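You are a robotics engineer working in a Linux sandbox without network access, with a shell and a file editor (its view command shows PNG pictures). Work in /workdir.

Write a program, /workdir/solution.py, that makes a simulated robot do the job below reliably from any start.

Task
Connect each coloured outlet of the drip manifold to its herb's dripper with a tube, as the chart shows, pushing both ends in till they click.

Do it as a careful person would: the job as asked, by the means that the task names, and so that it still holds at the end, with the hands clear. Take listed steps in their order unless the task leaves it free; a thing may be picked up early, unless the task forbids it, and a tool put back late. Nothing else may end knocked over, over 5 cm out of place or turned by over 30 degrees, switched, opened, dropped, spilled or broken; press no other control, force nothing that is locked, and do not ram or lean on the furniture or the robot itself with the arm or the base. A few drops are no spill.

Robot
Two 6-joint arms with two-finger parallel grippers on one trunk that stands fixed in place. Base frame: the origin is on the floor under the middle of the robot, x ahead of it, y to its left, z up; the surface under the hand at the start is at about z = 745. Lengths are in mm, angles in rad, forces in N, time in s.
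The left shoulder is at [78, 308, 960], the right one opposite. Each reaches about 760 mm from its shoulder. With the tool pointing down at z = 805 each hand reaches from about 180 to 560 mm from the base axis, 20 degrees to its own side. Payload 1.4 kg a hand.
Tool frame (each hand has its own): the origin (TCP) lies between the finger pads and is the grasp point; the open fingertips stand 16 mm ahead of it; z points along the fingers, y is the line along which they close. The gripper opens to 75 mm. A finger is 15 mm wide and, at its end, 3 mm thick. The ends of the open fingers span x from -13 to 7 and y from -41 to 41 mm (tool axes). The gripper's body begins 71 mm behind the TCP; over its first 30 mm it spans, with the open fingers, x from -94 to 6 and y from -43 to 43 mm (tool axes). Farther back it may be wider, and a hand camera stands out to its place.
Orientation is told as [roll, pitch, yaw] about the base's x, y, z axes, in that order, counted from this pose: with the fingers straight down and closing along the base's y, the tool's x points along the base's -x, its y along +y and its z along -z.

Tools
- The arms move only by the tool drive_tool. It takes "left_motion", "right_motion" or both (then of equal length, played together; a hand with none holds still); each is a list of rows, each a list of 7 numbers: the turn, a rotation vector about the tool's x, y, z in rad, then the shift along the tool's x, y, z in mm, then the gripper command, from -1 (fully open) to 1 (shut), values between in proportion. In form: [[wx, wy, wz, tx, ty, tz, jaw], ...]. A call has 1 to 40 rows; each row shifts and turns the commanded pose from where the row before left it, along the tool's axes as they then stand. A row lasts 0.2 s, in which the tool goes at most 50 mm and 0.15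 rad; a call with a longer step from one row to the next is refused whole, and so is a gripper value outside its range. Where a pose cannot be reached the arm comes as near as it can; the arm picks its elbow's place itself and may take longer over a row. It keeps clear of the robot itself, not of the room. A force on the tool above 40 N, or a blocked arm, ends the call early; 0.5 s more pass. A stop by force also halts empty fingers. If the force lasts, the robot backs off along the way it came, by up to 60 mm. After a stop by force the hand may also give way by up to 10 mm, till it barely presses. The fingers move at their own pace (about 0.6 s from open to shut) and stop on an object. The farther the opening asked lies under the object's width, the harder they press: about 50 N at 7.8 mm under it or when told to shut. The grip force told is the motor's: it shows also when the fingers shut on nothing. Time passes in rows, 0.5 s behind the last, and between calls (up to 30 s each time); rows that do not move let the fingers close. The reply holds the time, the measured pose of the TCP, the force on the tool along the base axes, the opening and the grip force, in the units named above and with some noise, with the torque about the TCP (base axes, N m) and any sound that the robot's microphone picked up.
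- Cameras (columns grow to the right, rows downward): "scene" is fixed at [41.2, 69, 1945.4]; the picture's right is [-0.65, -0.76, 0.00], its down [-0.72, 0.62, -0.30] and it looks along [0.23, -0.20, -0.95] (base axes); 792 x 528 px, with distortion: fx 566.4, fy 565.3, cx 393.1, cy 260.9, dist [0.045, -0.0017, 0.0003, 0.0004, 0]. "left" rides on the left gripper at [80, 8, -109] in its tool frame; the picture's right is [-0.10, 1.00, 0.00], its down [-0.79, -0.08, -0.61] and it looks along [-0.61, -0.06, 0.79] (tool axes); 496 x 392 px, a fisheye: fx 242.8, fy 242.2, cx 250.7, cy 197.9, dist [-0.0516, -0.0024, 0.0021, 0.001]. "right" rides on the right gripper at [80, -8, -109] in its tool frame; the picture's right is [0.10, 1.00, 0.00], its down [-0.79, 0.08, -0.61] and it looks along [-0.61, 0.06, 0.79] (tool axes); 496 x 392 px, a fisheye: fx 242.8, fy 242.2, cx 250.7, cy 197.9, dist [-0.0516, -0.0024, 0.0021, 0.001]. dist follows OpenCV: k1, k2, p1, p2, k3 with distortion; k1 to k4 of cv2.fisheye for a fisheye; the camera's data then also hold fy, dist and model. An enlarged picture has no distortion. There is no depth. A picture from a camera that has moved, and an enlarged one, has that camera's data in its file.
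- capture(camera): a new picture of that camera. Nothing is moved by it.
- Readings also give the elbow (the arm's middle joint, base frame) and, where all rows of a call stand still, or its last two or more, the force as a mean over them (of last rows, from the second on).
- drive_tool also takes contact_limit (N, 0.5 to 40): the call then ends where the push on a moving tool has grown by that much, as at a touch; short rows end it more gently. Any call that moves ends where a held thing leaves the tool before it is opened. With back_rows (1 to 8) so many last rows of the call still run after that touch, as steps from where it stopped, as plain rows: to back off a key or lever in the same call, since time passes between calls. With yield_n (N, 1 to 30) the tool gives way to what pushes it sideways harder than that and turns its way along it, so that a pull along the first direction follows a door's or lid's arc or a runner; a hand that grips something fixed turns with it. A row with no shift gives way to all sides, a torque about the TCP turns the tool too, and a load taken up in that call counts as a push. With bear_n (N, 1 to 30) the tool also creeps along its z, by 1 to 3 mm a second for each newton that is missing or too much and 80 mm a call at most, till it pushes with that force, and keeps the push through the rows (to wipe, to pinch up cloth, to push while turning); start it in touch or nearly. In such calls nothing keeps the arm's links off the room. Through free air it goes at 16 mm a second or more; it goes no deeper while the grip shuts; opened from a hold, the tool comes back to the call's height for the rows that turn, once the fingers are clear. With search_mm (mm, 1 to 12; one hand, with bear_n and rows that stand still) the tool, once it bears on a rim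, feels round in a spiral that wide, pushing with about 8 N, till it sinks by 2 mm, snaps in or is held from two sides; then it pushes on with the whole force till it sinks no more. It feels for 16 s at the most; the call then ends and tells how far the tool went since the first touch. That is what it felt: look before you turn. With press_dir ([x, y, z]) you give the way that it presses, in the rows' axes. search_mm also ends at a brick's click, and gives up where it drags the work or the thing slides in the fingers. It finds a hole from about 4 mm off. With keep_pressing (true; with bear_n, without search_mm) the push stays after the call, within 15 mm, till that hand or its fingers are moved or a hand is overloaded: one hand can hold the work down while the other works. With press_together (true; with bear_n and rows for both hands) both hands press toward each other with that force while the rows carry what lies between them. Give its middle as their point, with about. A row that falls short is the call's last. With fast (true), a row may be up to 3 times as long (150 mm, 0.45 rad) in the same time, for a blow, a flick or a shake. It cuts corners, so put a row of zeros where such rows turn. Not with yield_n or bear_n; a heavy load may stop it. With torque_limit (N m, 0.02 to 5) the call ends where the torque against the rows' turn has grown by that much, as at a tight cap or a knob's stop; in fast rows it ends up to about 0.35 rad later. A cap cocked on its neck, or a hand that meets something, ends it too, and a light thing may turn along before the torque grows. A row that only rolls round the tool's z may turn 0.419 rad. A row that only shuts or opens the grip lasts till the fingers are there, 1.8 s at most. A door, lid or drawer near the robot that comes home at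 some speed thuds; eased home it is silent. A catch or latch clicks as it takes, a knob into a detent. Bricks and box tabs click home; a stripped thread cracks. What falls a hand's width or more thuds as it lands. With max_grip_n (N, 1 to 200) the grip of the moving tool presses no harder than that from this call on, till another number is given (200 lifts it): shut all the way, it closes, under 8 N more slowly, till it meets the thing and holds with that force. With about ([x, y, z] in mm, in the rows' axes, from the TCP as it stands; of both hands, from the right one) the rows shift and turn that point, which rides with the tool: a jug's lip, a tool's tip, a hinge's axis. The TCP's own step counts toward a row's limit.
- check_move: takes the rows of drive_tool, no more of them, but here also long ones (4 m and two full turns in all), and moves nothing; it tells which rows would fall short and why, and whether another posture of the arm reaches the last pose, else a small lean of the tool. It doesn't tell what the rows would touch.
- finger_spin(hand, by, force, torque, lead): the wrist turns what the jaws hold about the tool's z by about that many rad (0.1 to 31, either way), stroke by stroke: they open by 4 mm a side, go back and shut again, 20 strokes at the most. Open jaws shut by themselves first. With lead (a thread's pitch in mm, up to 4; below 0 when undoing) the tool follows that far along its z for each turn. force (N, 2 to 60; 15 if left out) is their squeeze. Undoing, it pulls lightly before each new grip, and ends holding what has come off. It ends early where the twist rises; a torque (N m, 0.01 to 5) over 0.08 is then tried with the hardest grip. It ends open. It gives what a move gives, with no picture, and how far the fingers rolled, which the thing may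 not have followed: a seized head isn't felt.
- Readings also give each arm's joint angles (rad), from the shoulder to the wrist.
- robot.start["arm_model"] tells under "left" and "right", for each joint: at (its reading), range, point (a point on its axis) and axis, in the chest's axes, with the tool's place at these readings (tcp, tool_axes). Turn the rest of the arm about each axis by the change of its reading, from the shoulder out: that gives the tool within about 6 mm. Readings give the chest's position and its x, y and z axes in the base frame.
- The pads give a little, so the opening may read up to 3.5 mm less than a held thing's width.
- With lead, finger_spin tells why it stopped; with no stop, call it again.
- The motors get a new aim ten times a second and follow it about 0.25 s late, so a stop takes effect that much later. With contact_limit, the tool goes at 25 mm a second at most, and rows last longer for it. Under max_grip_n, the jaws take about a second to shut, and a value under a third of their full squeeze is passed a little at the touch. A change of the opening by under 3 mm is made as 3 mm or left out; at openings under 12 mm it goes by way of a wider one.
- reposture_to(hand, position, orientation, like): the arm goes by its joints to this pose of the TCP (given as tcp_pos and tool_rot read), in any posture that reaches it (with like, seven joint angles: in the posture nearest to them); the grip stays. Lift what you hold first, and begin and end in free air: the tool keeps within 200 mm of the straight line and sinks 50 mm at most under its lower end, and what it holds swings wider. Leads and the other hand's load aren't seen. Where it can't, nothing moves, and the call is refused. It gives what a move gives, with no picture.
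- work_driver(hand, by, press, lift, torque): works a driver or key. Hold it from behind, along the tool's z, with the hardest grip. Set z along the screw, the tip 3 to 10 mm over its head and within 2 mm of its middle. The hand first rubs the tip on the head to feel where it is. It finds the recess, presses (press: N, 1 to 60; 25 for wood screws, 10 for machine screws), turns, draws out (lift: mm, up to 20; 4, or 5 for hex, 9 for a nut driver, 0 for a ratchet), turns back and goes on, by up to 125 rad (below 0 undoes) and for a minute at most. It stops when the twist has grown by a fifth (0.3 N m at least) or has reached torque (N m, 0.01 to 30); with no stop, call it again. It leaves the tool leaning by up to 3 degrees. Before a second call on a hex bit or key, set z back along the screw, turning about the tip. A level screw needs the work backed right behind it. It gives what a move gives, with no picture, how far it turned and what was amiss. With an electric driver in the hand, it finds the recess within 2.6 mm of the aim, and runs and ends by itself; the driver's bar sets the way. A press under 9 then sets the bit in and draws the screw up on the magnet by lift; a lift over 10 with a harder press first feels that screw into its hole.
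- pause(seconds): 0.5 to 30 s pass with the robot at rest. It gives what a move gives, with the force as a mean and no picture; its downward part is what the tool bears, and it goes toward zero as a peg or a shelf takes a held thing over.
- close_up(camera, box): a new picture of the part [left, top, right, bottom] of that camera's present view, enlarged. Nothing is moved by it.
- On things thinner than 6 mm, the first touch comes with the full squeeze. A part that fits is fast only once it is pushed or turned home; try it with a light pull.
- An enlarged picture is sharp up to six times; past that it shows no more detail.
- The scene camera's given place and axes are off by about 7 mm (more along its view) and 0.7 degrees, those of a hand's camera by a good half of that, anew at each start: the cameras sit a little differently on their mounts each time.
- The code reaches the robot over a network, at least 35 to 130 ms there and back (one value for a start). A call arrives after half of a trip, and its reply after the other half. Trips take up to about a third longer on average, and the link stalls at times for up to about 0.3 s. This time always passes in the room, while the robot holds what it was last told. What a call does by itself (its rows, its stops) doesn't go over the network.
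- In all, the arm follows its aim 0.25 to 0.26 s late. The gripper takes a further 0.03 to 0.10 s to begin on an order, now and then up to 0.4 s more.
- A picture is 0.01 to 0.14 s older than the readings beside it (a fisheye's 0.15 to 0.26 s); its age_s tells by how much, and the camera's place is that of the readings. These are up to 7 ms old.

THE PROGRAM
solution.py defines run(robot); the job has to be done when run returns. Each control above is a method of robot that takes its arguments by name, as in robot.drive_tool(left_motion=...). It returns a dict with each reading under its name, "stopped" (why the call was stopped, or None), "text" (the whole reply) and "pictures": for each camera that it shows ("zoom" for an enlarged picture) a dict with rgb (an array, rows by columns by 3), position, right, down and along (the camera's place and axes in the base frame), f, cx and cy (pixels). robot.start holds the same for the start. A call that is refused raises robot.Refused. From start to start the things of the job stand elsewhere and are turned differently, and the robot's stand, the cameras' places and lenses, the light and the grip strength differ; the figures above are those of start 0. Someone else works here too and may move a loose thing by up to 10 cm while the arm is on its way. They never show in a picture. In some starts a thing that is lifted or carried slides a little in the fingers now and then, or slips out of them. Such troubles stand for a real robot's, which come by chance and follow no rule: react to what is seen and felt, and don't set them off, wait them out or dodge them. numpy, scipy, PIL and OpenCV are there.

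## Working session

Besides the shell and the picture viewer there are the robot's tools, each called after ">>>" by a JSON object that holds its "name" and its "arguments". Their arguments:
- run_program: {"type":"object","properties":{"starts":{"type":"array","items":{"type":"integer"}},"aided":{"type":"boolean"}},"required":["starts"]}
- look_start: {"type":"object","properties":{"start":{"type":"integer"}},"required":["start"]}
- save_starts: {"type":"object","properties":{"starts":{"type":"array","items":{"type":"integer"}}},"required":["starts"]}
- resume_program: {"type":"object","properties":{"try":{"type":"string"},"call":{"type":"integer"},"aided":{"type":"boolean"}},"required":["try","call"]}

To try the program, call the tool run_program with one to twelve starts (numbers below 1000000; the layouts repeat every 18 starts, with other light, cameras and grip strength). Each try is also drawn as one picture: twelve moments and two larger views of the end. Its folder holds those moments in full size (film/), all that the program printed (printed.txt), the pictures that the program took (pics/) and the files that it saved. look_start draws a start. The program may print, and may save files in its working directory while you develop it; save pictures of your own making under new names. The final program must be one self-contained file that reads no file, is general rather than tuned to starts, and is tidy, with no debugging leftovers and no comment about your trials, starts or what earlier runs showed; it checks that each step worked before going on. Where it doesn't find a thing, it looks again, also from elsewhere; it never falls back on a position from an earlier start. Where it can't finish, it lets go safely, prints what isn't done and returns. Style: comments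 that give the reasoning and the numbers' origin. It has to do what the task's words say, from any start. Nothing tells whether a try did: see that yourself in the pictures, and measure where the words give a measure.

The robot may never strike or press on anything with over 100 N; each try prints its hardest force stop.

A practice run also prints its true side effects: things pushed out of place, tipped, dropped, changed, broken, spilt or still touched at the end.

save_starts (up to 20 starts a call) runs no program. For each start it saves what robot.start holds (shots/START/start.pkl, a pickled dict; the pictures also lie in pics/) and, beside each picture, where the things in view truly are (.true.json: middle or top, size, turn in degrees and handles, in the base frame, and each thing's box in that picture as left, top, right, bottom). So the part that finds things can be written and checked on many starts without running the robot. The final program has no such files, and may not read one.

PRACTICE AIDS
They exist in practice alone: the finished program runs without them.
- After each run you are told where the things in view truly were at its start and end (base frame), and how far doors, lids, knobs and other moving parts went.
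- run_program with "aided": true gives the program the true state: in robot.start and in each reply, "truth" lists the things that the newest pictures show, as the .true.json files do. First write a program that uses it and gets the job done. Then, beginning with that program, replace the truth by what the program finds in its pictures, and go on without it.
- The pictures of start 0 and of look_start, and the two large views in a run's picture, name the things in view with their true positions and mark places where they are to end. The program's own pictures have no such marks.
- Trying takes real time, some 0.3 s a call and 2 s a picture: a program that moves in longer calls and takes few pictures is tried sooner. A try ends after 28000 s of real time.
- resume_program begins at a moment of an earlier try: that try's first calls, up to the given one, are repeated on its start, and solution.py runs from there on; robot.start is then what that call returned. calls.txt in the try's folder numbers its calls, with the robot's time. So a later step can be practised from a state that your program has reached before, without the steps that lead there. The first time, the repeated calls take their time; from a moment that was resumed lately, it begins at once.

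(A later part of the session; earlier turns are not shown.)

```bash
cd /workdir; cat src/k_job.py src/z_dbg.py; cat lg.sh dev.py sn2.py
```

```text
# ---------------------------------------------------------------- the job

# Places to look for loose tubes, in the rig's frame: beside its ends first, then all around it.
BESIDE = [(-10, 335), (-10, -335)]
ELSEWHERE = [(20, -110), (20, 110), (200, 400), (200, -400), (0, 520), (0, -520), (150, 110), (150, -110)]
MOST_SETBACKS = 14      # for one tube; then the others go first


class Job(Plugging):
    """Finds the rig, reads the chart and connects one tube after the other."""

    def __init__(self, robot):
        super().__init__(robot)
        self.loose = []           # connectors of loose tubes, as last seen
        self.laid = {}            # for a socket, the azimuth in which its tube's free end should lie
        self.spoilt = []          # sockets and azimuths where a free end could not be had
        self.prospects = {}       # for a pair, what it would cost each arm to start its tube

    # ------------------------------------------------------------ getting to know the table

    def survey(self):
        """Finds the rig from above, then lets each hand see it in several postures to calibrate its arm."""
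        for arm in self.arms:
            arm.drive(arm.path_through([PARKED], 45))
        scene = View(self.robot.capture(camera='scene')['pictures']['scene'])
        rig, clarity = search_rig(scene)
        print('rig', rig.t, clarity); self.robot.box = scene.box_around(rig([50, 0, 80]), 400)  #dbg
        self.room = Room(Calibration(rig))
        for arm in self.arms:
            arm.calibration = self.room.calibration
        for arm, side in zip(self.arms, (1, -1)):
            for y, x, z, yaw, lean in ((110, 60, 205, 0, 5), (170, 20, 130, -100, 10), (-60, 70, 175, 50, 30),
                                       (150, 0, 120, 0, -25), (100, 20, 140, 80, 20)):
                poses = (Pose(self.rig([x, side * (y + out), z]), tool_axes(side * yaw * DEG, lean * DEG))
                         for out in np.arange(0, 400, 25))
                pose = next((pose for pose in poses if self.room.cost(arm, pose, 75.) < 0.5), None)
                if pose:
                    self.travel(arm, pose, TABLE + 200)
                    view = arm.look()
                    r = arm.sight_rig(view)
                    note('survey', view, rig=r)  #dbg
            self.look_for_loose([(-10, side * 335)])

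    def look_for_loose(self, places):
        """Adds the loose tubes' connectors that are seen about these places."""
        within_reach = lambda point: any(norm((point - arm.kin.base)[:2]) < 540 for arm in self.arms)
        for x, y in places:
            target = self.rig([x, y, 0])
            try:
                arm, view = self.look_at(target, 0., arm=self.arms[int(y < 0)] if abs(y) > 300 else None)
            except Trouble:
                continue
            for connector in self.connectors_in(arm, view, lambda p: within_reach(p) and norm(p - target) < 230):
                if all(norm(middle_of(connector) - middle_of(other)) > 13 for other in self.loose):
                    self.loose.append(connector)
        print('loose', [(*self.rig.inverse()(c.t).round().astype(int).tolist(), round(azimuth_of(-c.z) / DEG)) for c in self.loose])  #dbg

    # ------------------------------------------------------------ the first end

    def landings(self, room, first, second):
        """landing_costs, with some more beside other connectors and where it has gone wrong before."""
        costs = landing_costs(room.changed([first]), self.arms, first, second)
        for i, azimuth in enumerate(AZIMUTHS):
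            middle = middle_of(landing(room, first, azimuth))
            costs[i] += tightness(min((norm(middle_of(c) - middle) for c in self.loose), default=np.inf), 0, 45)
        for socket, azimuth in self.spoilt:
            costs += (socket == first) * (0.7 + 1.5 * (np.abs(wrap(AZIMUTHS - azimuth)) < 12 * DEG))
        return costs

    def first_stands(self, room, pair):
        return [stand for first, second in (pair, pair[::-1])
                for stand in starting_stands(room, first, self.landings(room, first, second))]

    def choose_tube(self, pairs, stands):
        """The arm and the loose connector for the first of these pairs, so that the later ones get theirs too.

        Also tells whether that connector has to be moved to a better place first.
        """
        room = self.room
        for pair in pairs:
            if pair == pairs[0] or pair not in self.prospects:
                options = stands if pair == pairs[0] else self.first_stands(room, pair)
                self.prospects[pair] = [starting_cost(room, arm, options) for arm in self.arms]
            room = room.changed(pair)
        taking = np.array([[best_grasp(self.room, arm, c)[0] for c in self.loose] for arm in self.arms])
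        starting = np.array([self.prospects[pair] for pair in pairs]).T
        apart = np.array([[norm(self.rig(SOCKETS[pair[0]]) - c.t) for c in self.loose] for pair in pairs])
        costs = np.minimum(starting[:, :, None] + np.minimum(taking, 7.)[:, None, :] + apart / 300, 100.)
        chosen = dict(zip(*linear_sum_assignment(costs.min(0) - 100. * (np.arange(len(pairs)) == 0)[:, None])))
        if 0 not in chosen or costs[:, 0, chosen[0]].min() >= 100:
            raise Trouble('no loose tube is within reach')
        which = costs[:, 0, chosen[0]].argmin()
        return self.arms[which], self.loose.pop(chosen[0]), taking[which, chosen[0]] == np.inf

    def start_tube(self, pairs, setbacks):
        """Plugs a loose tube in at one socket of the first pair; one that lies badly is only moved for now."""
        if setbacks or not self.loose:
            self.loose = []
            self.look_for_loose(BESIDE)
            if setbacks % 3 == 2 or len(self.loose) < len(pairs):
                self.look_for_loose(ELSEWHERE)
        stands = self.first_stands(self.room, pairs[0])
        arm, connector, lies_badly = self.choose_tube(pairs, stands)
        say('TUBE', pairs[0], arm.hand, np.round(self.prospects[pairs[0]], 1), self.rig.inverse()(connector.t), self.robot.n, self.robot.t)  #dbg
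        if lies_badly:
            self.move_end(connector)
            self.loose = []
        else:
            self.take(arm, connector)
            self.install_first(arm, stands)

    def install_first(self, arm, stands):
        try:
            self.install(arm, stands)
        finally:
            if self.stand:
                self.laid[self.stand.socket] = self.stand.azimuth + 0.35 * wrap(self.stand.yaw - self.stand.azimuth)

    def move_end(self, connector, first=None):
        """Takes a connector that lies badly in any way, and puts it down in a better place."""
        arm = min(self.arms, key=lambda arm: any_grasp(self.room, arm, connector)[0])
        say('MOVE', arm.hand, self.robot.n)  #dbg
        self.take(arm, connector, for_plugging=False)
        self.put_down(arm, first)

    def put_down(self, arm, first):
        """Lays the held end where it can be taken well; first is where the tube's other end is plugged in, if so."""
        if first is None:
            bed, pose = best_bed(self.room, arm, self.arms, self.held, self.loose)
        else:
            costs = self.landings(self.room, first, self.partner(first))
            now = azimuth_of(arm.pose.t - self.rig(SOCKETS[first]))
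            costs = (np.roll(costs, 1) + costs + np.roll(costs, -1)) / 3 + np.minimum(laying_costs(self.room, first), 4) \
                + (wrap(AZIMUTHS - now) / (150 * DEG)) ** 2
            beds = [(min(cost, 50), landing(self.room, first, azimuth)) for cost, azimuth in zip(costs, AZIMUTHS)]
            bed, pose = best_release(self.room, arm, self.held, [bed for bed in beds if lands_freely(self.room, bed[1])])
        if pose is None:
            raise Trouble('there is no place to put the tube')
        say('  put down at', self.rig.inverse()(bed.t), round(azimuth_of(-bed.z) / DEG), self.robot.n)  #dbg
        self.attempt = pose
        if first is None:
            self.lower_toward(arm, pose, azimuth_of(-bed.z), 340)
        else:
            self.laid[first] = azimuth_of(bed.z)
            self.swing(arm, first, pose)
        self.attempt = None
        self.let_go(arm)

    # ------------------------------------------------------------ the second end

    def partner(self, socket):
        return next(sum(pair) - socket for pair in self.room.pairs if socket in pair)

    def find_free_end(self, first, arm):
        """The other connector of the tube that is plugged in at first. The tube leads from its tail to the socket."""
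        anchor = self.rig(SOCKETS[first])

        def lay_there_before(c):
            return any(norm(middle_of(c) - middle_of(other)) < 14 and c.z @ other.z > 0.8 for other in self.loose)

        def is_new(c):
            """Within the tube's length of the plug, and none of the loose tubes' connectors."""
            return norm(c([0, 0, -60]) - anchor) < 240 and np.abs(self.rig.inverse()(c.t)[1]) < 250 + 200 * (c.z[2] < -0.2) \
                and not lay_there_before(c)

        def unlike(c):
            out = (middle_of(c) - anchor) * [1, 1, 0]
            askew = norm(cross(unit(out), c.z * [1, 1, 0])) + 2 * max(0., -unit(out) @ c.z)
            return max(0., norm(out) - 270) / 25 + max(0., 170 - norm(out)) / 120 + 1.5 * askew + 0.3 * (c.z[2] > -0.2) \
                + 2 * lay_there_before(c)

        seen = []
        for turn, reach in ((0, 1), (0, 0.5), (60, 0.9), (-60, 0.9), (120, 0.9), (-120, 0.9), (180, 0.9)):
            azimuth = self.laid[first] + turn * DEG
            target = anchor + reach * SPAN[first >= COUNT] * heading(azimuth)
            try:
                arm, view = self.look_at(np.array([*target[:2], TABLE]), azimuth + np.pi, arm=arm)
            except Trouble:
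                continue
            seen += self.connectors_in(arm, view, lambda point: norm((point - anchor)[:2]) < 350)
            print('  candidates', [(round(float(unlike(c)), 1), *self.rig.inverse()(c.t).round().astype(int).tolist()) for c in seen])  #dbg
            if min(map(unlike, seen), default=1) < 1:
                return min(seen, key=unlike)
        return min(filter(is_new, seen), key=unlike, default=None)

    def finish_tube(self, first, setbacks):
        """Takes the free end of the tube that is plugged in at first and plugs it in. Where that cannot be done or
        keeps failing, the end is moved, and as a last resort the tube is pulled out and laid anew."""
        second = self.partner(first)
        finishing = {arm: finishing_cost(self.room, arm, first, second) for arm in self.arms}
        cost = lambda arm, c: best_grasp(self.room, arm, c)[0] + finishing[arm]
        expected = landing(self.room, first, self.laid[first])
        connector = self.find_free_end(first, min(self.arms, key=lambda arm: min(cost(arm, expected), 9 + finishing[arm])))
        if connector is None or setbacks % 5 == 4 or min(finishing.values()) == np.inf:
            return self.lay_again(first, second)
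        arm = min(self.arms, key=lambda arm: cost(arm, connector))
        d = connector.t - self.rig(SOCKETS[first]); say(' E2', arm.hand, self.robot.n, 'landed', round(norm(d[:2])), 'err', round(wrap(azimuth_of(d) - self.laid[first]) / DEG), 'tilt', round(tilt_of(connector) / DEG), 'askew', round(wrap(azimuth_of(connector.z) - azimuth_of(d)) / DEG), 'cost', round(cost(arm, connector), 1))  #dbg
        self.laid[first] = azimuth_of(connector.t - self.rig(SOCKETS[first]))
        if cost(arm, connector) < np.inf:
            self.take(arm, connector)
            return self.install(arm, tethered_stands(self.room, first, second), first)
        if min(any_grasp(self.room, arm, connector)[0] for arm in self.arms) == np.inf:
            return self.lay_again(first, second)
        self.spoilt.append((first, self.laid[first]))
        self.move_end(connector, first)

    def lay_again(self, first, second):
        self.spoilt.append((first, self.laid[first]))
        room = self.room.changed(emptied=[first])
        room.failures, stands = self.room.failures, self.first_stands(room, (first, second))
        holds = [((turn / (25 * DEG)) ** 2, Stand(first, self.laid[first] + turn, self.laid[first]))
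                 for turn in np.arange(-70, 71, 10) * DEG]
        pulls = {arm: best_plugging(room, arm, holds) for arm in self.arms}
        cost, arm = cheapest([(pulls[arm][0], arm) for arm in self.arms], lambda arm: min(starting_cost(room, arm, stands), 50))
        if arm is None:
            raise Trouble('the tube cannot be pulled out')
        say('RELAY', arm.hand, cost, self.robot.n)  #dbg
        self.unplug(arm, *pulls[arm][1:])
        self.install_first(arm, stands)

    # ------------------------------------------------------------ all of it

    def recover(self, pair):
        """After a step that failed: whatever the hand still holds is put down, and the hand goes up.

        A loose tube is let go on the table only: dropped, it might end on the floor. Where the way up is barred, the
        camera has caught under an arch, and the hand backs out toward its palm's side.
        """
        arm, plugged = self.working, self.room.filled & set(pair)
        self.note_failure()
        for tries in range(5 if arm else 0):
            try:
                if tries:
                    arm.move(Pose(arm.pose.t - 25 * tries * unit(arm.pose.R[:, 0] * [1, 1, 0]), arm.pose.R), speed=15, free=False)
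                if self.held and arm.width > 1.5 and not self.grips_plug(arm) and tries < 4:
                    arm.grip(JAW_SHUT, max_grip_n=200 if arm.width > 9 else 25)
                    self.lift(arm, 30)
                    self.put_down(arm, min(plugged, default=None))
                else:
                    self.let_go(arm)
                return arm.move(self.above(arm, arm.pose, CLEAR_HEIGHT), speed=25)
            except Trouble as trouble:
                say('  recover:', trouble, self.robot.n)  #dbg
                self.note_failure()

    def grips_plug(self, arm):
        return any(norm(arm.pose(PINCH) - self.rig(SOCKETS[i]) - OVERHANG * UP) < 15 for i in self.room.filled)

    def inspect(self):
        """Looks whether the plugs are still in their sockets."""
        say('POP inspection')  #dbg

    def connect_all(self):
        """The inner tubes go first, so that the hand always has a free side; one that is half done before all."""
        pairs = sorted(self.room.pairs, key=lambda pair: min(abs(SOCKETS[pair[0], 1]) * 99, abs(SOCKETS[pair[1], 1]) + 0.1 * abs(SOCKETS[pair[0], 1]) + 1))
        setbacks = dict.fromkeys(pairs, 0)
        while True:
            if any(arm.pops for arm in self.arms):
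                self.inspect()
                for arm in self.arms:
                    arm.pops = 0
            waiting = [pair for pair in pairs if pair not in self.room.joined and setbacks[pair] < MOST_SETBACKS]
            if not waiting:
                return
            pair = max(waiting, key=lambda pair: len(self.room.filled & set(pair)))
            plugged, count = self.room.filled & set(pair), len(self.room.filled)
            try:
                if plugged:
                    self.finish_tube(*plugged, setbacks[pair])
                else:
                    self.start_tube(waiting, setbacks[pair])
            except Trouble as trouble:
                say('TROUBLE', trouble, self.robot.n); self.robot.film(); self.robot.trouble()  #dbg
                self.recover(pair)
            setbacks[pair] += len(self.room.filled) <= count

import pickle, time as _time
np.set_printoptions(precision=1, suppress=True, linewidth=200)
LOG = []; NOTES = []; TEXT = []
import builtins
def print(*a): TEXT.append(' '.join(map(str, a)))
def say(*a):
    print(*a)
    if any(k in str(a[0]) for k in ('TROUBLE','AGAIN','RELAY','MOVE','recover','END','POP','READ')): builtins.print(*a)
class Enough(Exception): pass
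class Spy:
    def __init__(s, robot, pics=False):
        s._r = robot; s.start = robot.start; s.Refused = robot.Refused; s._pics = pics; s.truth = []; s.n = 0; s.t = 0; s.box = None; s.grip = None; s.troubles = 0
        LOG.append(('start', {}, dict(robot.start)))
    def __getattr__(s, name):
        def f(**k):
            r = getattr(s._r, name)(**k); s.n += 1; s.t = r.get('time', s.t)
            if 'truth' in r: s.truth = r['truth']
            if 'left_gripper_force' in r: s.grip = (r['left_gripper_force'], r['right_gripper_force'])
            LOG.append((name, k, {a: b for a, b in r.items() if s._pics or a != 'pictures'}))
            odd = [f'{a}={b}' for a, b in r.items() if (a == 'stopped' and b) or not (a.startswith(('left_', 'right_', 'chest')) or a in ('stopped', 'text', 'pictures', 'time', 'truth') or 'allow a turn' in a)]
            odd = [o for o in odd if not o.startswith(('taken', 'stopped in row', 'stops so far')) and 'times; it has' not in o]
            if odd and name != 'check_move': print('     #', s.n, str(odd)[:260])
            return r
        return f
    def film(s):
        if s.box: note('scene', View(s.close_up(camera='scene', box=s.box)['pictures']['zoom']))
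    def hanging(s, arm):
        if not s.truth: return
        s.capture(camera='scene'); R=tool_axes(azimuth_of(-arm.pose.R[:,0]))
        print('  hanging', [((np.array(t['centre'])-arm.pose.t)@R*[-1,1,-1]).round().tolist()+[t['centre'][2]] for t in s.truth if 'conn' in t['name'] and 60<norm((np.array(t['centre'])-arm.pose.t)[:2])<260 and abs(t['centre'][2]-752)>1.5 and t['centre'][2] not in (807,855)])
    def trouble(s):
        s.troubles += 1
        if s.troubles > MAX_TROUBLES: raise Enough()
    def near(s, p):
        c = [t for t in s.truth if 'conn' in t['name']]
        if not c: return None
        t = min(c, key=lambda t: norm(np.array(t['centre']) - p)); return t['centre'], t.get('yaw'), t.get('tilt')
def note(tag, view, **k):
    d = dict(view.__dict__); d.pop('soft'); d['rgb'] = cv2.imencode('.png', view.rgb)[1]
    NOTES.append((tag, len(LOG) - 1, d, {a: ((b.t, b.R) if isinstance(b, Pose) else [(c.t, c.R) for c in b] if a == 'conns' else b) for a, b in k.items()}))
def save_log():
    open('dbg.txt', 'w').write('\n'.join(TEXT))
    pickle.dump(LOG, open('log.pkl', 'wb')); pickle.dump(NOTES, open('notes.pkl', 'wb'))
# sh lg.sh run_start from to : compact log
cut -c1-${4:-170} runs/$1/dbg.txt | grep -v "^ *# [0-9]* \[.stops so far" | sed -n "$2,$3p" | grep -v "socket q 0.[6-9]\|socket q 1" | sed 's/\.0,/,/g; s/\.0\]/]/g; s/np.float64//g; s/; the commanded pose is.*//; s/  */ /g; s/left hand out of reach, approached as far as the arm can/OOR/; s/right hand out of reach, approached as far as the arm can/OOR/'
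import sys,glob,json,pickle,time,os
for _f in sorted(glob.glob('/workdir/src/[a-y]_*.py')): exec(compile(open(_f).read(),_f,'exec'))
np.set_printoptions(precision=2, suppress=True, linewidth=170)
from mont import mont
def start(s): return pickle.load(open(f'/workdir/shots/{s}/start.pkl','rb'))
def rundir(r):
    if r=='last': return sorted(glob.glob('/workdir/runs/*'))[-1]
    r=str(r); a,_,b=r.partition(':'); return sorted(glob.glob(f'/workdir/runs/{int(a):03d}_start{b or chr(42)}'))[0]
def loadpic(f):
    c=json.load(open(f[:-4]+'.json'))
    for k in ('position','right','down','along','dist'):
        if k in c: c[k]=np.array(c[k],float)
    c['rgb']=np.array(Image.open(f).convert('RGB')); return c
def pic(r,n,cam=''): return loadpic(glob.glob(f'{rundir(r)}/pics/{n:03d}_{cam}*.png')[0])
def truth(s):
    C={}
    for f in glob.glob(f'/workdir/shots/{s}/pics/*.true.json'):
        for t in json.load(open(f))['things']:
            if t['name']=='tube connector': C[tuple(t['centre'])]=t['yaw']
    return C
def log(r): return pickle.load(open(rundir(r)+'/log.pkl','rb'))
def rpy2R(r): return Rotation.from_euler('xyz', r).as_matrix() @ np.diag([-1.,1,-1])
def draw(v, things, s=2):
    im = cv2.resize(v.rgb, None, fx=s, fy=s, interpolation=cv2.INTER_CUBIC)
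    for X, col in things:
        for u in v.project(X).reshape(-1,2):
            if np.all(np.abs(u)<3000): cv2.circle(im, (int(round((u[0] + .5) * s * 4 - 2)), int(round((u[1] + .5) * s * 4 - 2))), 4, col, -1, cv2.LINE_AA, 2)
    return im
def notes(r):
    out=[]
    for tag,n,d,k in pickle.load(open(rundir(r)+'/notes.pkl','rb')):
        v=View.__new__(View); v.__dict__=dict(d); v.rgb=cv2.imdecode(d['rgb'],1); v.soft=cv2.GaussianBlur(v.rgb.astype(np.float32),(0,0),0.7)
        out.append((tag,n,v,{a:(Pose(*b) if isinstance(b,tuple) and len(b)==2 and np.shape(b[1])==(3,3) else b) for a,b in k.items()}))
    return out
def show_note(nt,s=1):
    tag,n,v,k=nt; th=[]
    if k.get('conn') is not None: th+=[(g[0][g[2]>0],(255,0,255)) for g in connector_outline()(v,k['conn'])]+[(k['conn']([[0,0,10]]),(255,255,0))]
    for c in k.get('conns',[]): th+=[(g[0][g[2]>0],(255,0,255)) for g in connector_outline()(v,Pose(*c))]
    if k.get('rig') is not None: X=rig_outline(range(14))(v,k['rig'])[0][0]; th.append((X[v.shows(X)],(0,255,0)))
    if k.get('tool') is not None: th.append((k['tool']([[5,sg*k.get('w',13)/2,z] for sg in(-1,1) for z in(16,8,0)]),(255,128,0)))
    im=draw(v,th,s); cv2.putText(im,f'{n} {tag}',(4,22),0,0.8,(255,255,0),2); return im
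# python sn2.py COLS WIDTH run:start/sel,sel ...
exec(open('/workdir/dev.py').read())
ims=[]
for a in sys.argv[3:]:
    r,_,sel=a.partition('/'); sel=[s for s in sel.split(',') if s]
    def want(nt):
        for s in sel:
            if s.isdigit():
                if nt[1]==int(s): return True
            elif s[0].isdigit() and '-' in s:
                a,b=map(int,s.split('-'))
                if a<=nt[1]<=b: return True
            elif s==nt[0]: return True
        return not sel
    ims+=[show_note(n) for n in notes(r) if want(n)]
mont(ims,'/workdir/v/a.png',int(sys.argv[1]),int(sys.argv[2]))
```

>>> {"name": "run_program", "arguments": {"starts": [2,13], "aided": true}}

```text
start 2: the program ran to its end; ended at 1555 s after 1260 calls; force stops 0; side effects: none; picture: runs/033_start2/film.png
truly, at the start (base frame, mm): drip tube middle [507.0, 332.0, 749.0]; tube connector middle [347.0, 324.0, 752.0], turned -87.0 degrees; tube connector middle [666.0, 340.0, 752.0], turned -87.0 degrees; drip tube middle [506.0, -320.0, 749.0]; tube connector middle [348.0, -294.0, 752.0], turned -99.0 degrees; tube connector middle [664.0, -346.0, 752.0], turned -99.0 degrees; drip tube middle [422.0, 289.0, 749.0]; tube connector middle [262.0, 300.0, 752.0], turned -94.0 degrees; tube connector middle [582.0, 278.0, 752.0], turned -94.0 degrees; drip tube middle [431.0, -286.0, 749.0]; tube connector middle [272.0, -272.0, 752.0], turned -95.0 degrees; tube connector middle [591.0, -299.0, 752.0], turned -95.0 degrees; drip tube middle [433.0, 386.0, 749.0]; tube connector middle [273.0, 392.0, 752.0], turned -93.0 degrees; tube connector middle [593.0, 378.0, 752.0], turned -93.0 degrees; drip tube middle [470.0, -396.0, 749.0]
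truly, at the end (base frame, mm): drip tube middle [368.0, 186.0, 900.0]; tube connector middle [435.0, 222.0, 855.0], turned 9.0 degrees; tube connector middle [330.0, 112.0, 807.0], turned 139.0 degrees; drip tube middle [365.0, -191.0, 892.0]; tube connector middle [435.0, -222.0, 855.0], turned 163.0 degrees; tube connector middle [330.0, -112.0, 807.0], turned 7.0 degrees; drip tube middle [374.0, -18.0, 911.0]; tube connector middle [330.0, -55.0, 807.0], turned -158.0 degrees; tube connector middle [435.0, 0.0, 855.0], turned -148.0 degrees; drip tube middle [371.0, 33.0, 910.0]; tube connector middle [330.0, 0.0, 807.0], turned 25.0 degrees; tube connector middle [435.0, 74.0, 855.0], turned -47.0 degrees; drip tube middle [361.0, -23.0, 890.0]; tube connector middle [436.0, -75.0, 855.0], turned 146.0 degrees; tube connector middle [330.0, 56.0, 807.0], turned 20.0 degrees; drip tube middle [394.0, -146.0, 899.0]
  AGAIN the connector has slid in the fingers 182
  AGAIN a pose is out of reach 518
TROUBLE the fingers get no good hold 627
  AGAIN a pose is out of reach 993
  AGAIN the arm fell short 1025
TROUBLE the connector cannot be seen in the hand 1029
  AGAIN the connector does not turn in the fingers 1101
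  AGAIN the connector does not turn in the fingers 1155
  AGAIN the connector does not turn in the fingers 1204
END 14 cpu 62

start 13: the program ran to its end; ended at 2492 s after 1706 calls; force stops 1, the hardest at 47 N; side effects: none; picture: runs/033_start13/film.png
truly, at the start (base frame, mm): drip tube middle [430.0, 398.0, 749.0]; tube connector middle [274.0, 366.0, 752.0], turned -82.0 degrees; drip tube middle [504.0, -215.0, 749.0]; tube connector middle [344.0, -223.0, 752.0], turned -87.0 degrees; tube connector middle [664.0, -208.0, 752.0], turned -87.0 degrees; drip tube middle [470.0, 422.0, 751.0]; tube connector middle [318.0, 471.0, 752.0], turned -99.0 degrees; tube connector middle [610.0, 348.0, 752.0], turned -127.0 degrees; drip tube middle [482.0, -265.0, 749.0]; tube connector middle [322.0, -269.0, 752.0], turned -88.0 degrees; tube connector middle [642.0, -261.0, 752.0], turned -88.0 degrees; drip tube middle [543.0, 489.0, 749.0]; tube connector middle [384.0, 508.0, 752.0], turned -97.0 degrees; tube connector middle [702.0, 468.0, 752.0], turned -97.0 degrees; drip tube middle [452.0, -345.0, 749.0]; tube connector middle [292.0, -342.0, 752.0], turned -91.0 degrees
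truly, at the end (base frame, mm): drip tube middle [397.0, 534.0, 751.0]; tube connector middle [294.0, 476.0, 754.0], turned 73.0 degrees; tube connector middle [535.0, 595.0, 752.0], turned 104.0 degrees; drip tube middle [384.0, 109.0, 878.0]; tube connector middle [330.0, 44.0, 807.0], turned -137.0 degrees; tube connector middle [435.0, 99.0, 855.0], turned 136.0 degrees; drip tube middle [370.0, 292.0, 891.0]; tube connector middle [435.0, 322.0, 855.0], turned -167.0 degrees; tube connector middle [330.0, 212.0, 807.0], turned -50.0 degrees; drip tube middle [377.0, -52.0, 901.0]; tube connector middle [330.0, -68.0, 807.0], turned -139.0 degrees; tube connector middle [435.0, -48.0, 855.0], turned -147.0 degrees; drip tube middle [390.0, 114.0, 889.0]; tube connector middle [435.0, 26.0, 855.0], turned 161.0 degrees; tube connector middle [329.0, 156.0, 807.0], turned 84.0 degrees; drip tube middle [353.0, 132.0, 879.0]
  AGAIN a pose is out of reach 247
  AGAIN a pose is out of reach 251
  AGAIN a pose is out of reach 255
  AGAIN a pose is out of reach 498
  AGAIN the connector has slid in the fingers 783
  AGAIN the spigot does not find the hole 899
  AGAIN the spigot does not find the hole 959
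  AGAIN the connector does not turn in the fingers 1058
  AGAIN the connector does not turn in the fingers 1085
TROUBLE the connector has slid in the fingers 1089
  AGAIN a pose is out of reach 1119
  AGAIN stopped in row 33 (left hand): the force on the tool passed its limit at 47 N (the readings are from after the stop); the commanded pose is now the measured one 1124
  AGAIN the arm fell short 1131
  AGAIN the connector has slid in the fingers 1162
TROUBLE the connector has slid in the fingers 1166
  AGAIN the connector has slid in the fingers 1289
TROUBLE the connector has slid in the fingers 1293
MOVE left 1311
MOVE left 1337
MOVE left 1401
MOVE left 1427
MOVE left 1453
MOVE left 1514
MOVE left 1542
MOVE left 1574
MOVE left 1632
MOVE left 1657
MOVE left 1686
END 12 cpu 124
```

```bash
cd /workdir; grep -n "TUBE\|E2\|plugged\|AGAIN\|TROUBLE\|MOVE\|RELAY\|carry\|lower out\|hanging\|REGRASP\|put down" runs/033_start2/dbg.txt | cut -c1-190
```

```text
4:TUBE (3, 9) right [2.5 2.3] [ -69.8 -272.4    6. ] 35 69.4
12:  carry 3 yaw 110 az 105 lean 43 n=45 
13:  lower out 240 height 340 far [-17.3 115.8 269.2] launch 0.82 110
14:  hanging [[100.0, -14.0, -250.0, 765.0]]
25:  carry 3 yaw 110 az 105 lean 22 n=65 
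40:  plugged 3 n=81 t=133.1
42: E2 left 89 landed 250 err 0 tilt 53 askew -6 cost 0.0
50:  carry 0 yaw -89 az -89 lean 26 n=100 need 130
61:  carry 9 yaw -124 az -144 lean 25 n=117 need 113
76:  plugged 9 n=136 t=200.1
77:TUBE (4, 10) left [2.2 3.1] [-79.5 299.3   5.6] 138 202.9
85:  REGRASP 12.6 148
90:  carry 4 yaw -70 az -100 lean 45 n=156 
91:  lower out 300 height 480 far [ -97.9 -236.2  268.8] launch 0.68 -69
92:  hanging [[102.0, -11.0, -246.0, 767.0]]
104:  carry 4 yaw -70 az -100 lean 24 n=178 
107:  AGAIN the connector has slid in the fingers 182
109:  carry 4 yaw -80 az -100 lean 26 n=186 
142:  plugged 4 n=225 t=314.1
144: E2 right 233 landed 266 err -5 tilt 59 askew -4 cost 1.3
152:  carry 12 yaw 120 az 140 lean 34 n=243 need 121
162:  carry 10 yaw 129 az -151 lean 25 n=259 need 187
177:  plugged 10 n=279 t=380.8
178:TUBE (2, 11) left [2.9 6.2] [-67.5 390.3   5.5] 281 383.7
186:  carry 11 yaw -110 az -115 lean 36 n=292 
187:  lower out 300 height 480 far [  94.2 -291.9  268.6] launch 0.65 -149
188:  hanging [[107.0, 11.0, -236.0, 781.0]]
216:  carry 11 yaw -110 az -115 lean 28 n=348 
235:  plugged 11 n=370 t=507.6
237: E2 right 377 landed 232 err -11 tilt 51 askew 15 cost 1.3
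245:  carry 13 yaw 91 az 91 lean 45 n=388 need 110
256:  carry 2 yaw -40 az -50 lean 31 n=405 need 139
271:  plugged 2 n=426 t=585.3
272:TUBE (0, 8) left [1.4 1.5] [-19.  489.1   5.1] 428 588.1
280:  carry 0 yaw 40 az 40 lean 36 n=439 
281:  lower out 300 height 340 far [134.5 277.7 268.2] launch 0.82 40
282:  hanging []
293:  carry 0 yaw 70 az 95 lean 21 n=459 
294:  lower out 300 height 300 far [-60.7 366.7 228.7] launch 0.82 70
295:  hanging []
310:  plugged 0 n=483 t=662.1
312: E2 left 489 landed 265 err 7 tilt 65 askew 12 cost 0.8
320:  carry 8 yaw -120 az 170 lean 26 n=499 need 166
329:  carry 8 yaw -120 az 170 lean 26 n=514 need 166
332:  AGAIN a pose is out of reach 518
334:  carry 7 yaw -112 az -152 lean 25 n=522 need 130
346:  carry 8 yaw -130 az 170 lean 10 n=540 need 152
381:  plugged 8 n=575 t=770.0
382:TUBE (6, 12) right [1.4 1.4] [ -30.8 -389.1    5. ] 577 773.0
394:  REGRASP 12.6 595
403:  REGRASP 12.6 611
412:  REGRASP 12.6 625
414:TROUBLE the fingers get no good hold 627
416:TUBE (6, 12) right [1.4 1.4] [ -31.1 -393.5    4.9] 640 841.2
424:  carry 6 yaw -40 az -40 lean 43 n=650 
425:  lower out 300 height 340 far [ 133.5 -285.1  268. ] launch 0.82 -40
426:  hanging []
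437:  carry 6 yaw -80 az -90 lean 15 n=670 
438:  lower out 300 height 440 far [ -21.8 -364.7  228. ] launch 0.82 -80
439:  hanging []
454:  plugged 6 n=691 t=907.4
456: E2 right 697 landed 261 err -4 tilt 59 askew -2 cost 0.8
464:  carry 12 yaw 122 az -168 lean 26 n=708 need 166
476:  carry 12 yaw 122 az -168 lean 24 n=727 need 166
491:  plugged 12 n=746 t=966.5
492:TUBE (1, 7) left [ 4.8 15. ] [  4.6 326.1   4.9] 748 969.3
504:  REGRASP 12.6 766
513:  REGRASP 12.6 780
518:  carry 7 yaw 90 az 105 lean 31 n=788 
519:  lower out 300 height 340 far [ 29.8 391.4 268. ] launch 0.82 90
520:  hanging [[92.0, -2.0, -248.0, 765.0]]
531:  carry 7 yaw 90 az 105 lean 21 n=810 
546:  plugged 7 n=828 t=1054.6
548: E2 left 834 landed 224 err 4 tilt 35 askew 8 cost 2.0
556:  carry 1 yaw 57 az 47 lean 26 n=846 need 125
568:  carry 1 yaw 57 az 47 lean 29 n=866 need 125
583:  plugged 1 n=883 t=1119.2
584:TUBE (5, 13) right [inf 4.6] [   6.5 -293.6    4.9] 885 1122.0
592:  carry 13 yaw 0 az -60 lean 45 n=896 
593:  lower out 300 height 340 far [ 126.5 -482.5  268. ] launch 0.82 0
594:  hanging [[124.0, -17.0, -243.0, 771.0]]
612:  carry 13 yaw -90 az -105 lean 18 n=927 
613:  lower out 300 height 440 far [  22.6 -401.5  228. ] launch 0.82 -89
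614:  hanging [[86.0, -23.0, -213.0, 763.0]]
629:  plugged 13 n=948 t=1206.0
631: E2 right 953 landed 244 err -10 tilt 58 askew -2 cost 2.1
639:  carry 5 yaw -55 az -45 lean 28 n=964 need 125
651:  carry 5 yaw -55 az -45 lean 19 n=989 need 125
654:  AGAIN a pose is out of reach 993
656:  carry 5 yaw 15 az -45 lean 27 n=997 need 181
666:  carry 5 yaw 15 az -45 lean 10 n=1015 need 181
672:  AGAIN the arm fell short 1025
674:TROUBLE the connector cannot be seen in the hand 1029
675:  put down at [ -12.9 -417.2    6.4] 60 1032
677: E2 right 1039 landed 202 err -1 tilt 44 askew 49 cost 4.5
685:  carry 5 yaw -25 az -45 lean 31 n=1050 need 132
711:  AGAIN the connector does not turn in the fingers 1101
713:  carry 5 yaw 45 az -45 lean 26 n=1105 need 226
738:  AGAIN the connector does not turn in the fingers 1155
740:  carry 5 yaw -5 az -45 lean 26 n=1159 need 153
761:  AGAIN the connector does not turn in the fingers 1204
763:  carry 5 yaw -45 az -45 lean 34 n=1208 need 127
779:  carry 5 yaw -55 az -45 lean 32 n=1234 need 125
798:  plugged 5 n=1256 t=1547.1
```

View /workdir/runs/033_start2/film.png

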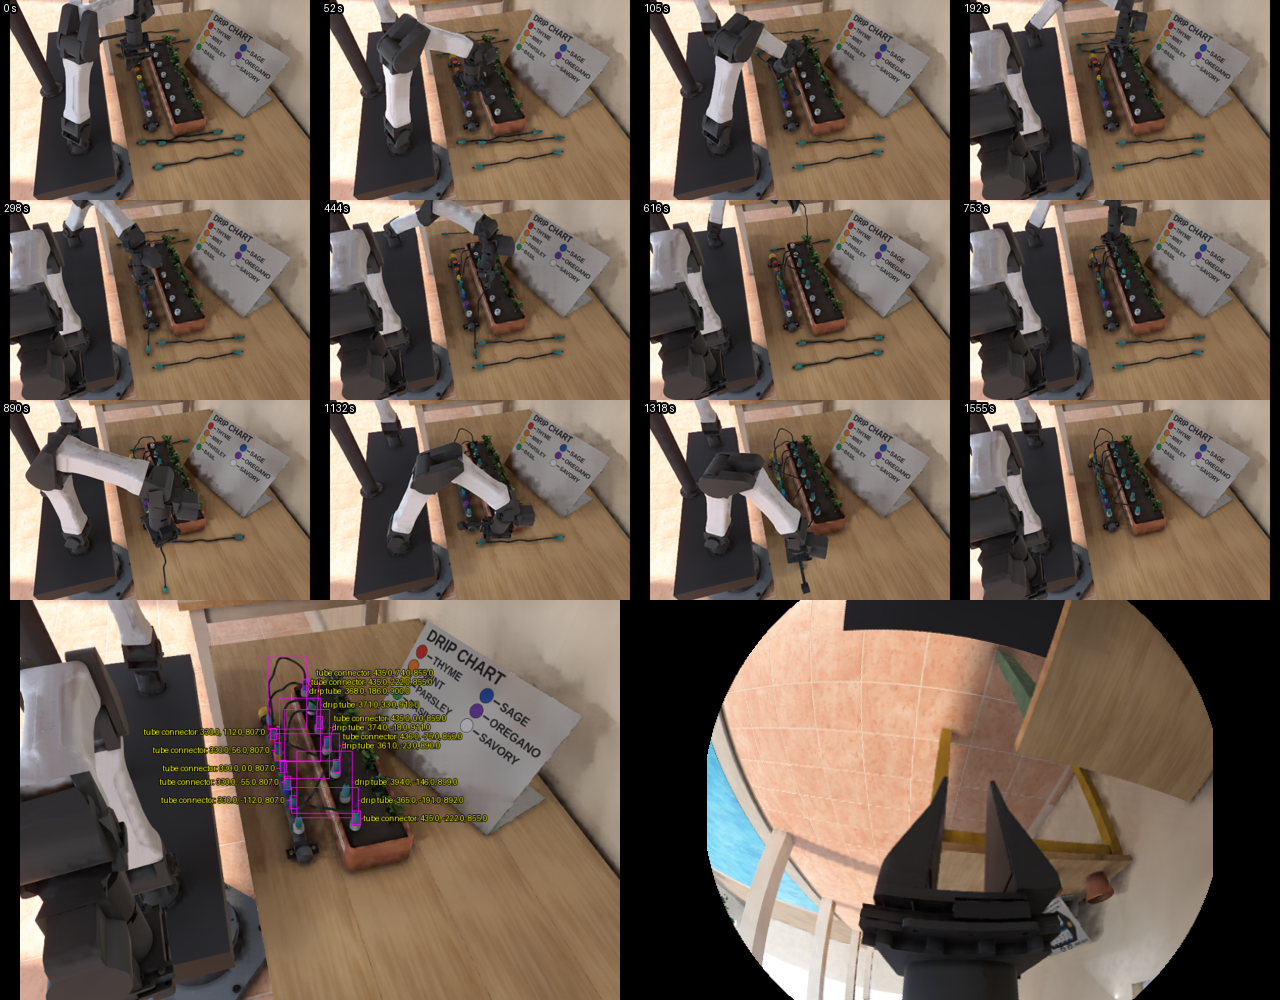

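```bash
cd /workdir; ls -l --time-style=full-iso runs/033_start2/dbg.txt runs/033_start13/dbg.txt solution.py; sh lg.sh 033_start2 77 145 200
```

```text
-rw-r--r-- 1 agent agent  70310 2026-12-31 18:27:08.317926939 +0000 runs/033_start13/dbg.txt
-rw-r--r-- 1 agent agent  59673 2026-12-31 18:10:09.228979160 +0000 runs/033_start2/dbg.txt
-rw-r--r-- 1 agent agent 120521 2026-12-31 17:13:07.398522518 +0000 solution.py
TUBE (4, 10) left [2.2 3.1] [-79.5 299.3 5.6] 138 202.9
 grasp slant 76 twist 13 roll -11 lean -17 open 34 back 14
 rest q 0.75 tilt 81 az 161 [-64.5 334.6 4.8] ([268, 333, 752], -109, 90)
 grasp slant 76 twist 0 roll 0 lean -5 open 23 back 14
 rest q 1.06 tilt 92 az 163 [-64.1 335.2 6. ] ([268, 333, 752], -109, 90)
 rest q 0.93 tilt 92 az 162 [-63.6 334.9 4.7] ([268, 333, 752], -109, 90)
 miss 1.3 [ 1.3 -0.4 -0.2] [-0.7 -1.6 5.9]
 held slant 45.6 lat -2.4 face [14. -0.2 13.7] over 14.7 q 0.68 tilt 50.8 w 12.6 ([268, 335, 752], -111, 90)
 REGRASP 12.6 148
 rest q 0.88 tilt 92 az 161 [-63.4 336.4 4.8] ([268, 335, 752], -110, 90)
 rest q 0.92 tilt 92 az 160 [-63.2 335.2 5.1] ([268, 335, 752], -110, 90)
 miss 1.7 [ 1.7 -1.8 0.1] [ 0.2 -0.3 6.5]
 held slant 85.8 lat -0.1 face [15.4 -0. 10. ] over 16.5 q 0.66 tilt 91.0 w 12.6 ([269, 336, 752], -110, 90)
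 carry 4 yaw -70 az -100 lean 45 n=156 
 lower out 300 height 480 far [ -97.9 -236.2 268.8] launch 0.68 -69
 hanging [[102, -11, -246, 767]]
 held slant 86.0 lat -0.7 face [14.9 -0.1 11.1] over 16.1 q 0.77 tilt 41.0 w 12.6 ([339, -87, 825], -160, 41)
 pivot push 1.0 short 2.6 tilt 34/-18 dz 1.2 give 4.9 [ 0.7 -2.8 -1.7] (6.4, 0.0)
 pivot push 1.5 short 3.2 tilt 27/-18 dz 1.4 give 4.9 [ 0.1 -1.5 -1.4] (5.8, 0.0)
 pivot push 2.2 short 2.7 tilt 20/-18 dz 1.5 give 4.9 [ 0.6 -3.3 -0.6] (5.9, 0.0)
 pivot push 2.8 short 2.0 tilt 10/-18 dz 0.6 give 4.9 [ 0.1 -2.5 -0.3] (5.2, 0.1)
 pivot push 3.2 short 0.4 tilt -3/-18 dz -0.9 give 4.9 [ 1.1 -2.8 -0.3] (6.7, 0.0)
 pivot push 3.2 short 1.0 tilt -15/-18 dz -0.9 give 4.9 [-1.1 -0.2 1.5] (6.5, 0.3)
 pivot push 3.4 short -0.7 tilt -20/-18 dz -1.1 give 5.0 [ 0.8 -3. 1. ] (6.5, 0.1)
 held slant 24.5 lat -0.2 face [ 3.2 -0.3 27.5] over 19.5 q 0.84 tilt 20.4 w 12.6 ([333, -68, 820], -154, 19)
 carry 4 yaw -70 az -100 lean 24 n=178 
 held slant 34.1 lat 0.4 face [ 3.2 -0.2 30.2] over 20.7 q 0.75 tilt 9.7 w 12.6 ([329, -54, 833], -153, 1)
 AGAIN the connector has slid in the fingers 182
 held slant 25.6 lat -0.3 face [ 3.4 -0.5 27.9] over 19.8 q 0.79 tilt 1.2 w 12.6 ([328, -53, 866], -153, 1)
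 carry 4 yaw -80 az -100 lean 26 n=186 
 held slant 12.3 lat -0.5 face [ 3. -0.9 26.9] over 19.4 q 0.51 tilt 13.2 w 12.6 ([328, -54, 833], -163, 0)
 held slant 17.8 lat -0.7 face [ 5.7 -0.1 23.1] over 16.4 q 0.50 tilt 5.2 w 12.6 ([333, -55, 826], -164, 13)
 entry drop None ([331, -60, 816], -163, 10)
 held slant 21.2 lat -1.6 face [ 5.4 -0.3 24. ] over 17.2 q 0.51 tilt 4.2 w 12.6 ([331, -60, 816], -163, 10)
 touch: top-tip [-1. 0.2 -0. ] moved [-1.6 0.8 0.4] ([331, -60, 816], -163, 10)
 entry drop None ([330, -59, 816], -163, 7)
 held slant 26.5 lat -0.3 face [ 3.9 -0.3 28. ] over 20.1 q 0.65 tilt 6.1 w 12.6 ([330, -59, 816], -163, 7)
 touch: top-tip [-0. 0.1 -0. ] moved [-0.1 0.2 0.6] ([330, -59, 816], -163, 7)
 entry drop None ([328, -68, 817], -163, 0)
 held slant 21.9 lat -1.0 face [ 4.8 -0. 25.2] over 18.1 q 0.75 tilt 5.2 w 12.6 ([328, -68, 817], -163, 0)
 socket q 0.40 [-1.7 1.4 0.4] tip [13.4 -3.2 -0.9]
 touch: top-tip [-12.4 3.1 -0. ] moved [0. 3.2 0.7] ([328, -68, 817], -163, 0)
 held slant 17.1 lat -1.7 face [ 4.5 -0.7 24.6] over 17.5 q 0.60 tilt 10.5 w 12.6 ([327, -68, 830], -164, 1)
 socket q 0.35 [-1.9 -0.8 0.7] tip [14.7 -3.9 14.2]
 entry drop None ([330, -63, 817], -163, 10)
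 held slant 21.5 lat -1.2 face [ 4.9 -0.5 25.1] over 18.0 q 0.67 tilt 4.3 w 12.6 ([330, -63, 817], -163, 10)
 touch: top-tip [-4.4 1.2 -0. ] moved [ 0.5 0.6 -0.5] ([330, -63, 817], -163, 10)
 entry drop 0.3 ([327, -58, 817], -163, 5)
 held slant 23.5 lat -0.6 face [ 4.6 -0.2 25.6] over 18.4 q 0.75 tilt 1.7 w 12.6 ([327, -58, 817], -163, 5)
 touch: top-tip [-0.3 3.5 -0. ] moved [ 0.8 1.1 -0.1] ([327, -58, 817], -163, 5)
 entry drop 2.7 ([330, -57, 814], -163, 3)
 press 15.0 [ 0.1 1.6 13.5] ([330, -57, 812], -163, 3)
 # 223 ['heard=snap']
 press 22.0 [ 1.5 -0.8 19.9] ([330, -57, 807], -163, 3)
 held slant 10.6 lat -0.6 face [ 4. -0.6 24.6] over 17.3 q 0.50 tilt 13.6 w 12.6 ([330, -57, 807], -163, 3)
 socket q 0.42 [-1.1 12.9 13.8] tip [ 16.4 -1.4 -21.2]
 plugged 4 n=225 t=314.1
 candidates [(0.1, -39, -319, 5), (6.5, -30, -390, 6), (4.5, 8, -294, 6)]
 E2 right 233 landed 266 err -5 tilt 59 askew -4 cost 1.3
 grasp slant 68 twist -0 roll 0 lean 9 open 34 back 16
```

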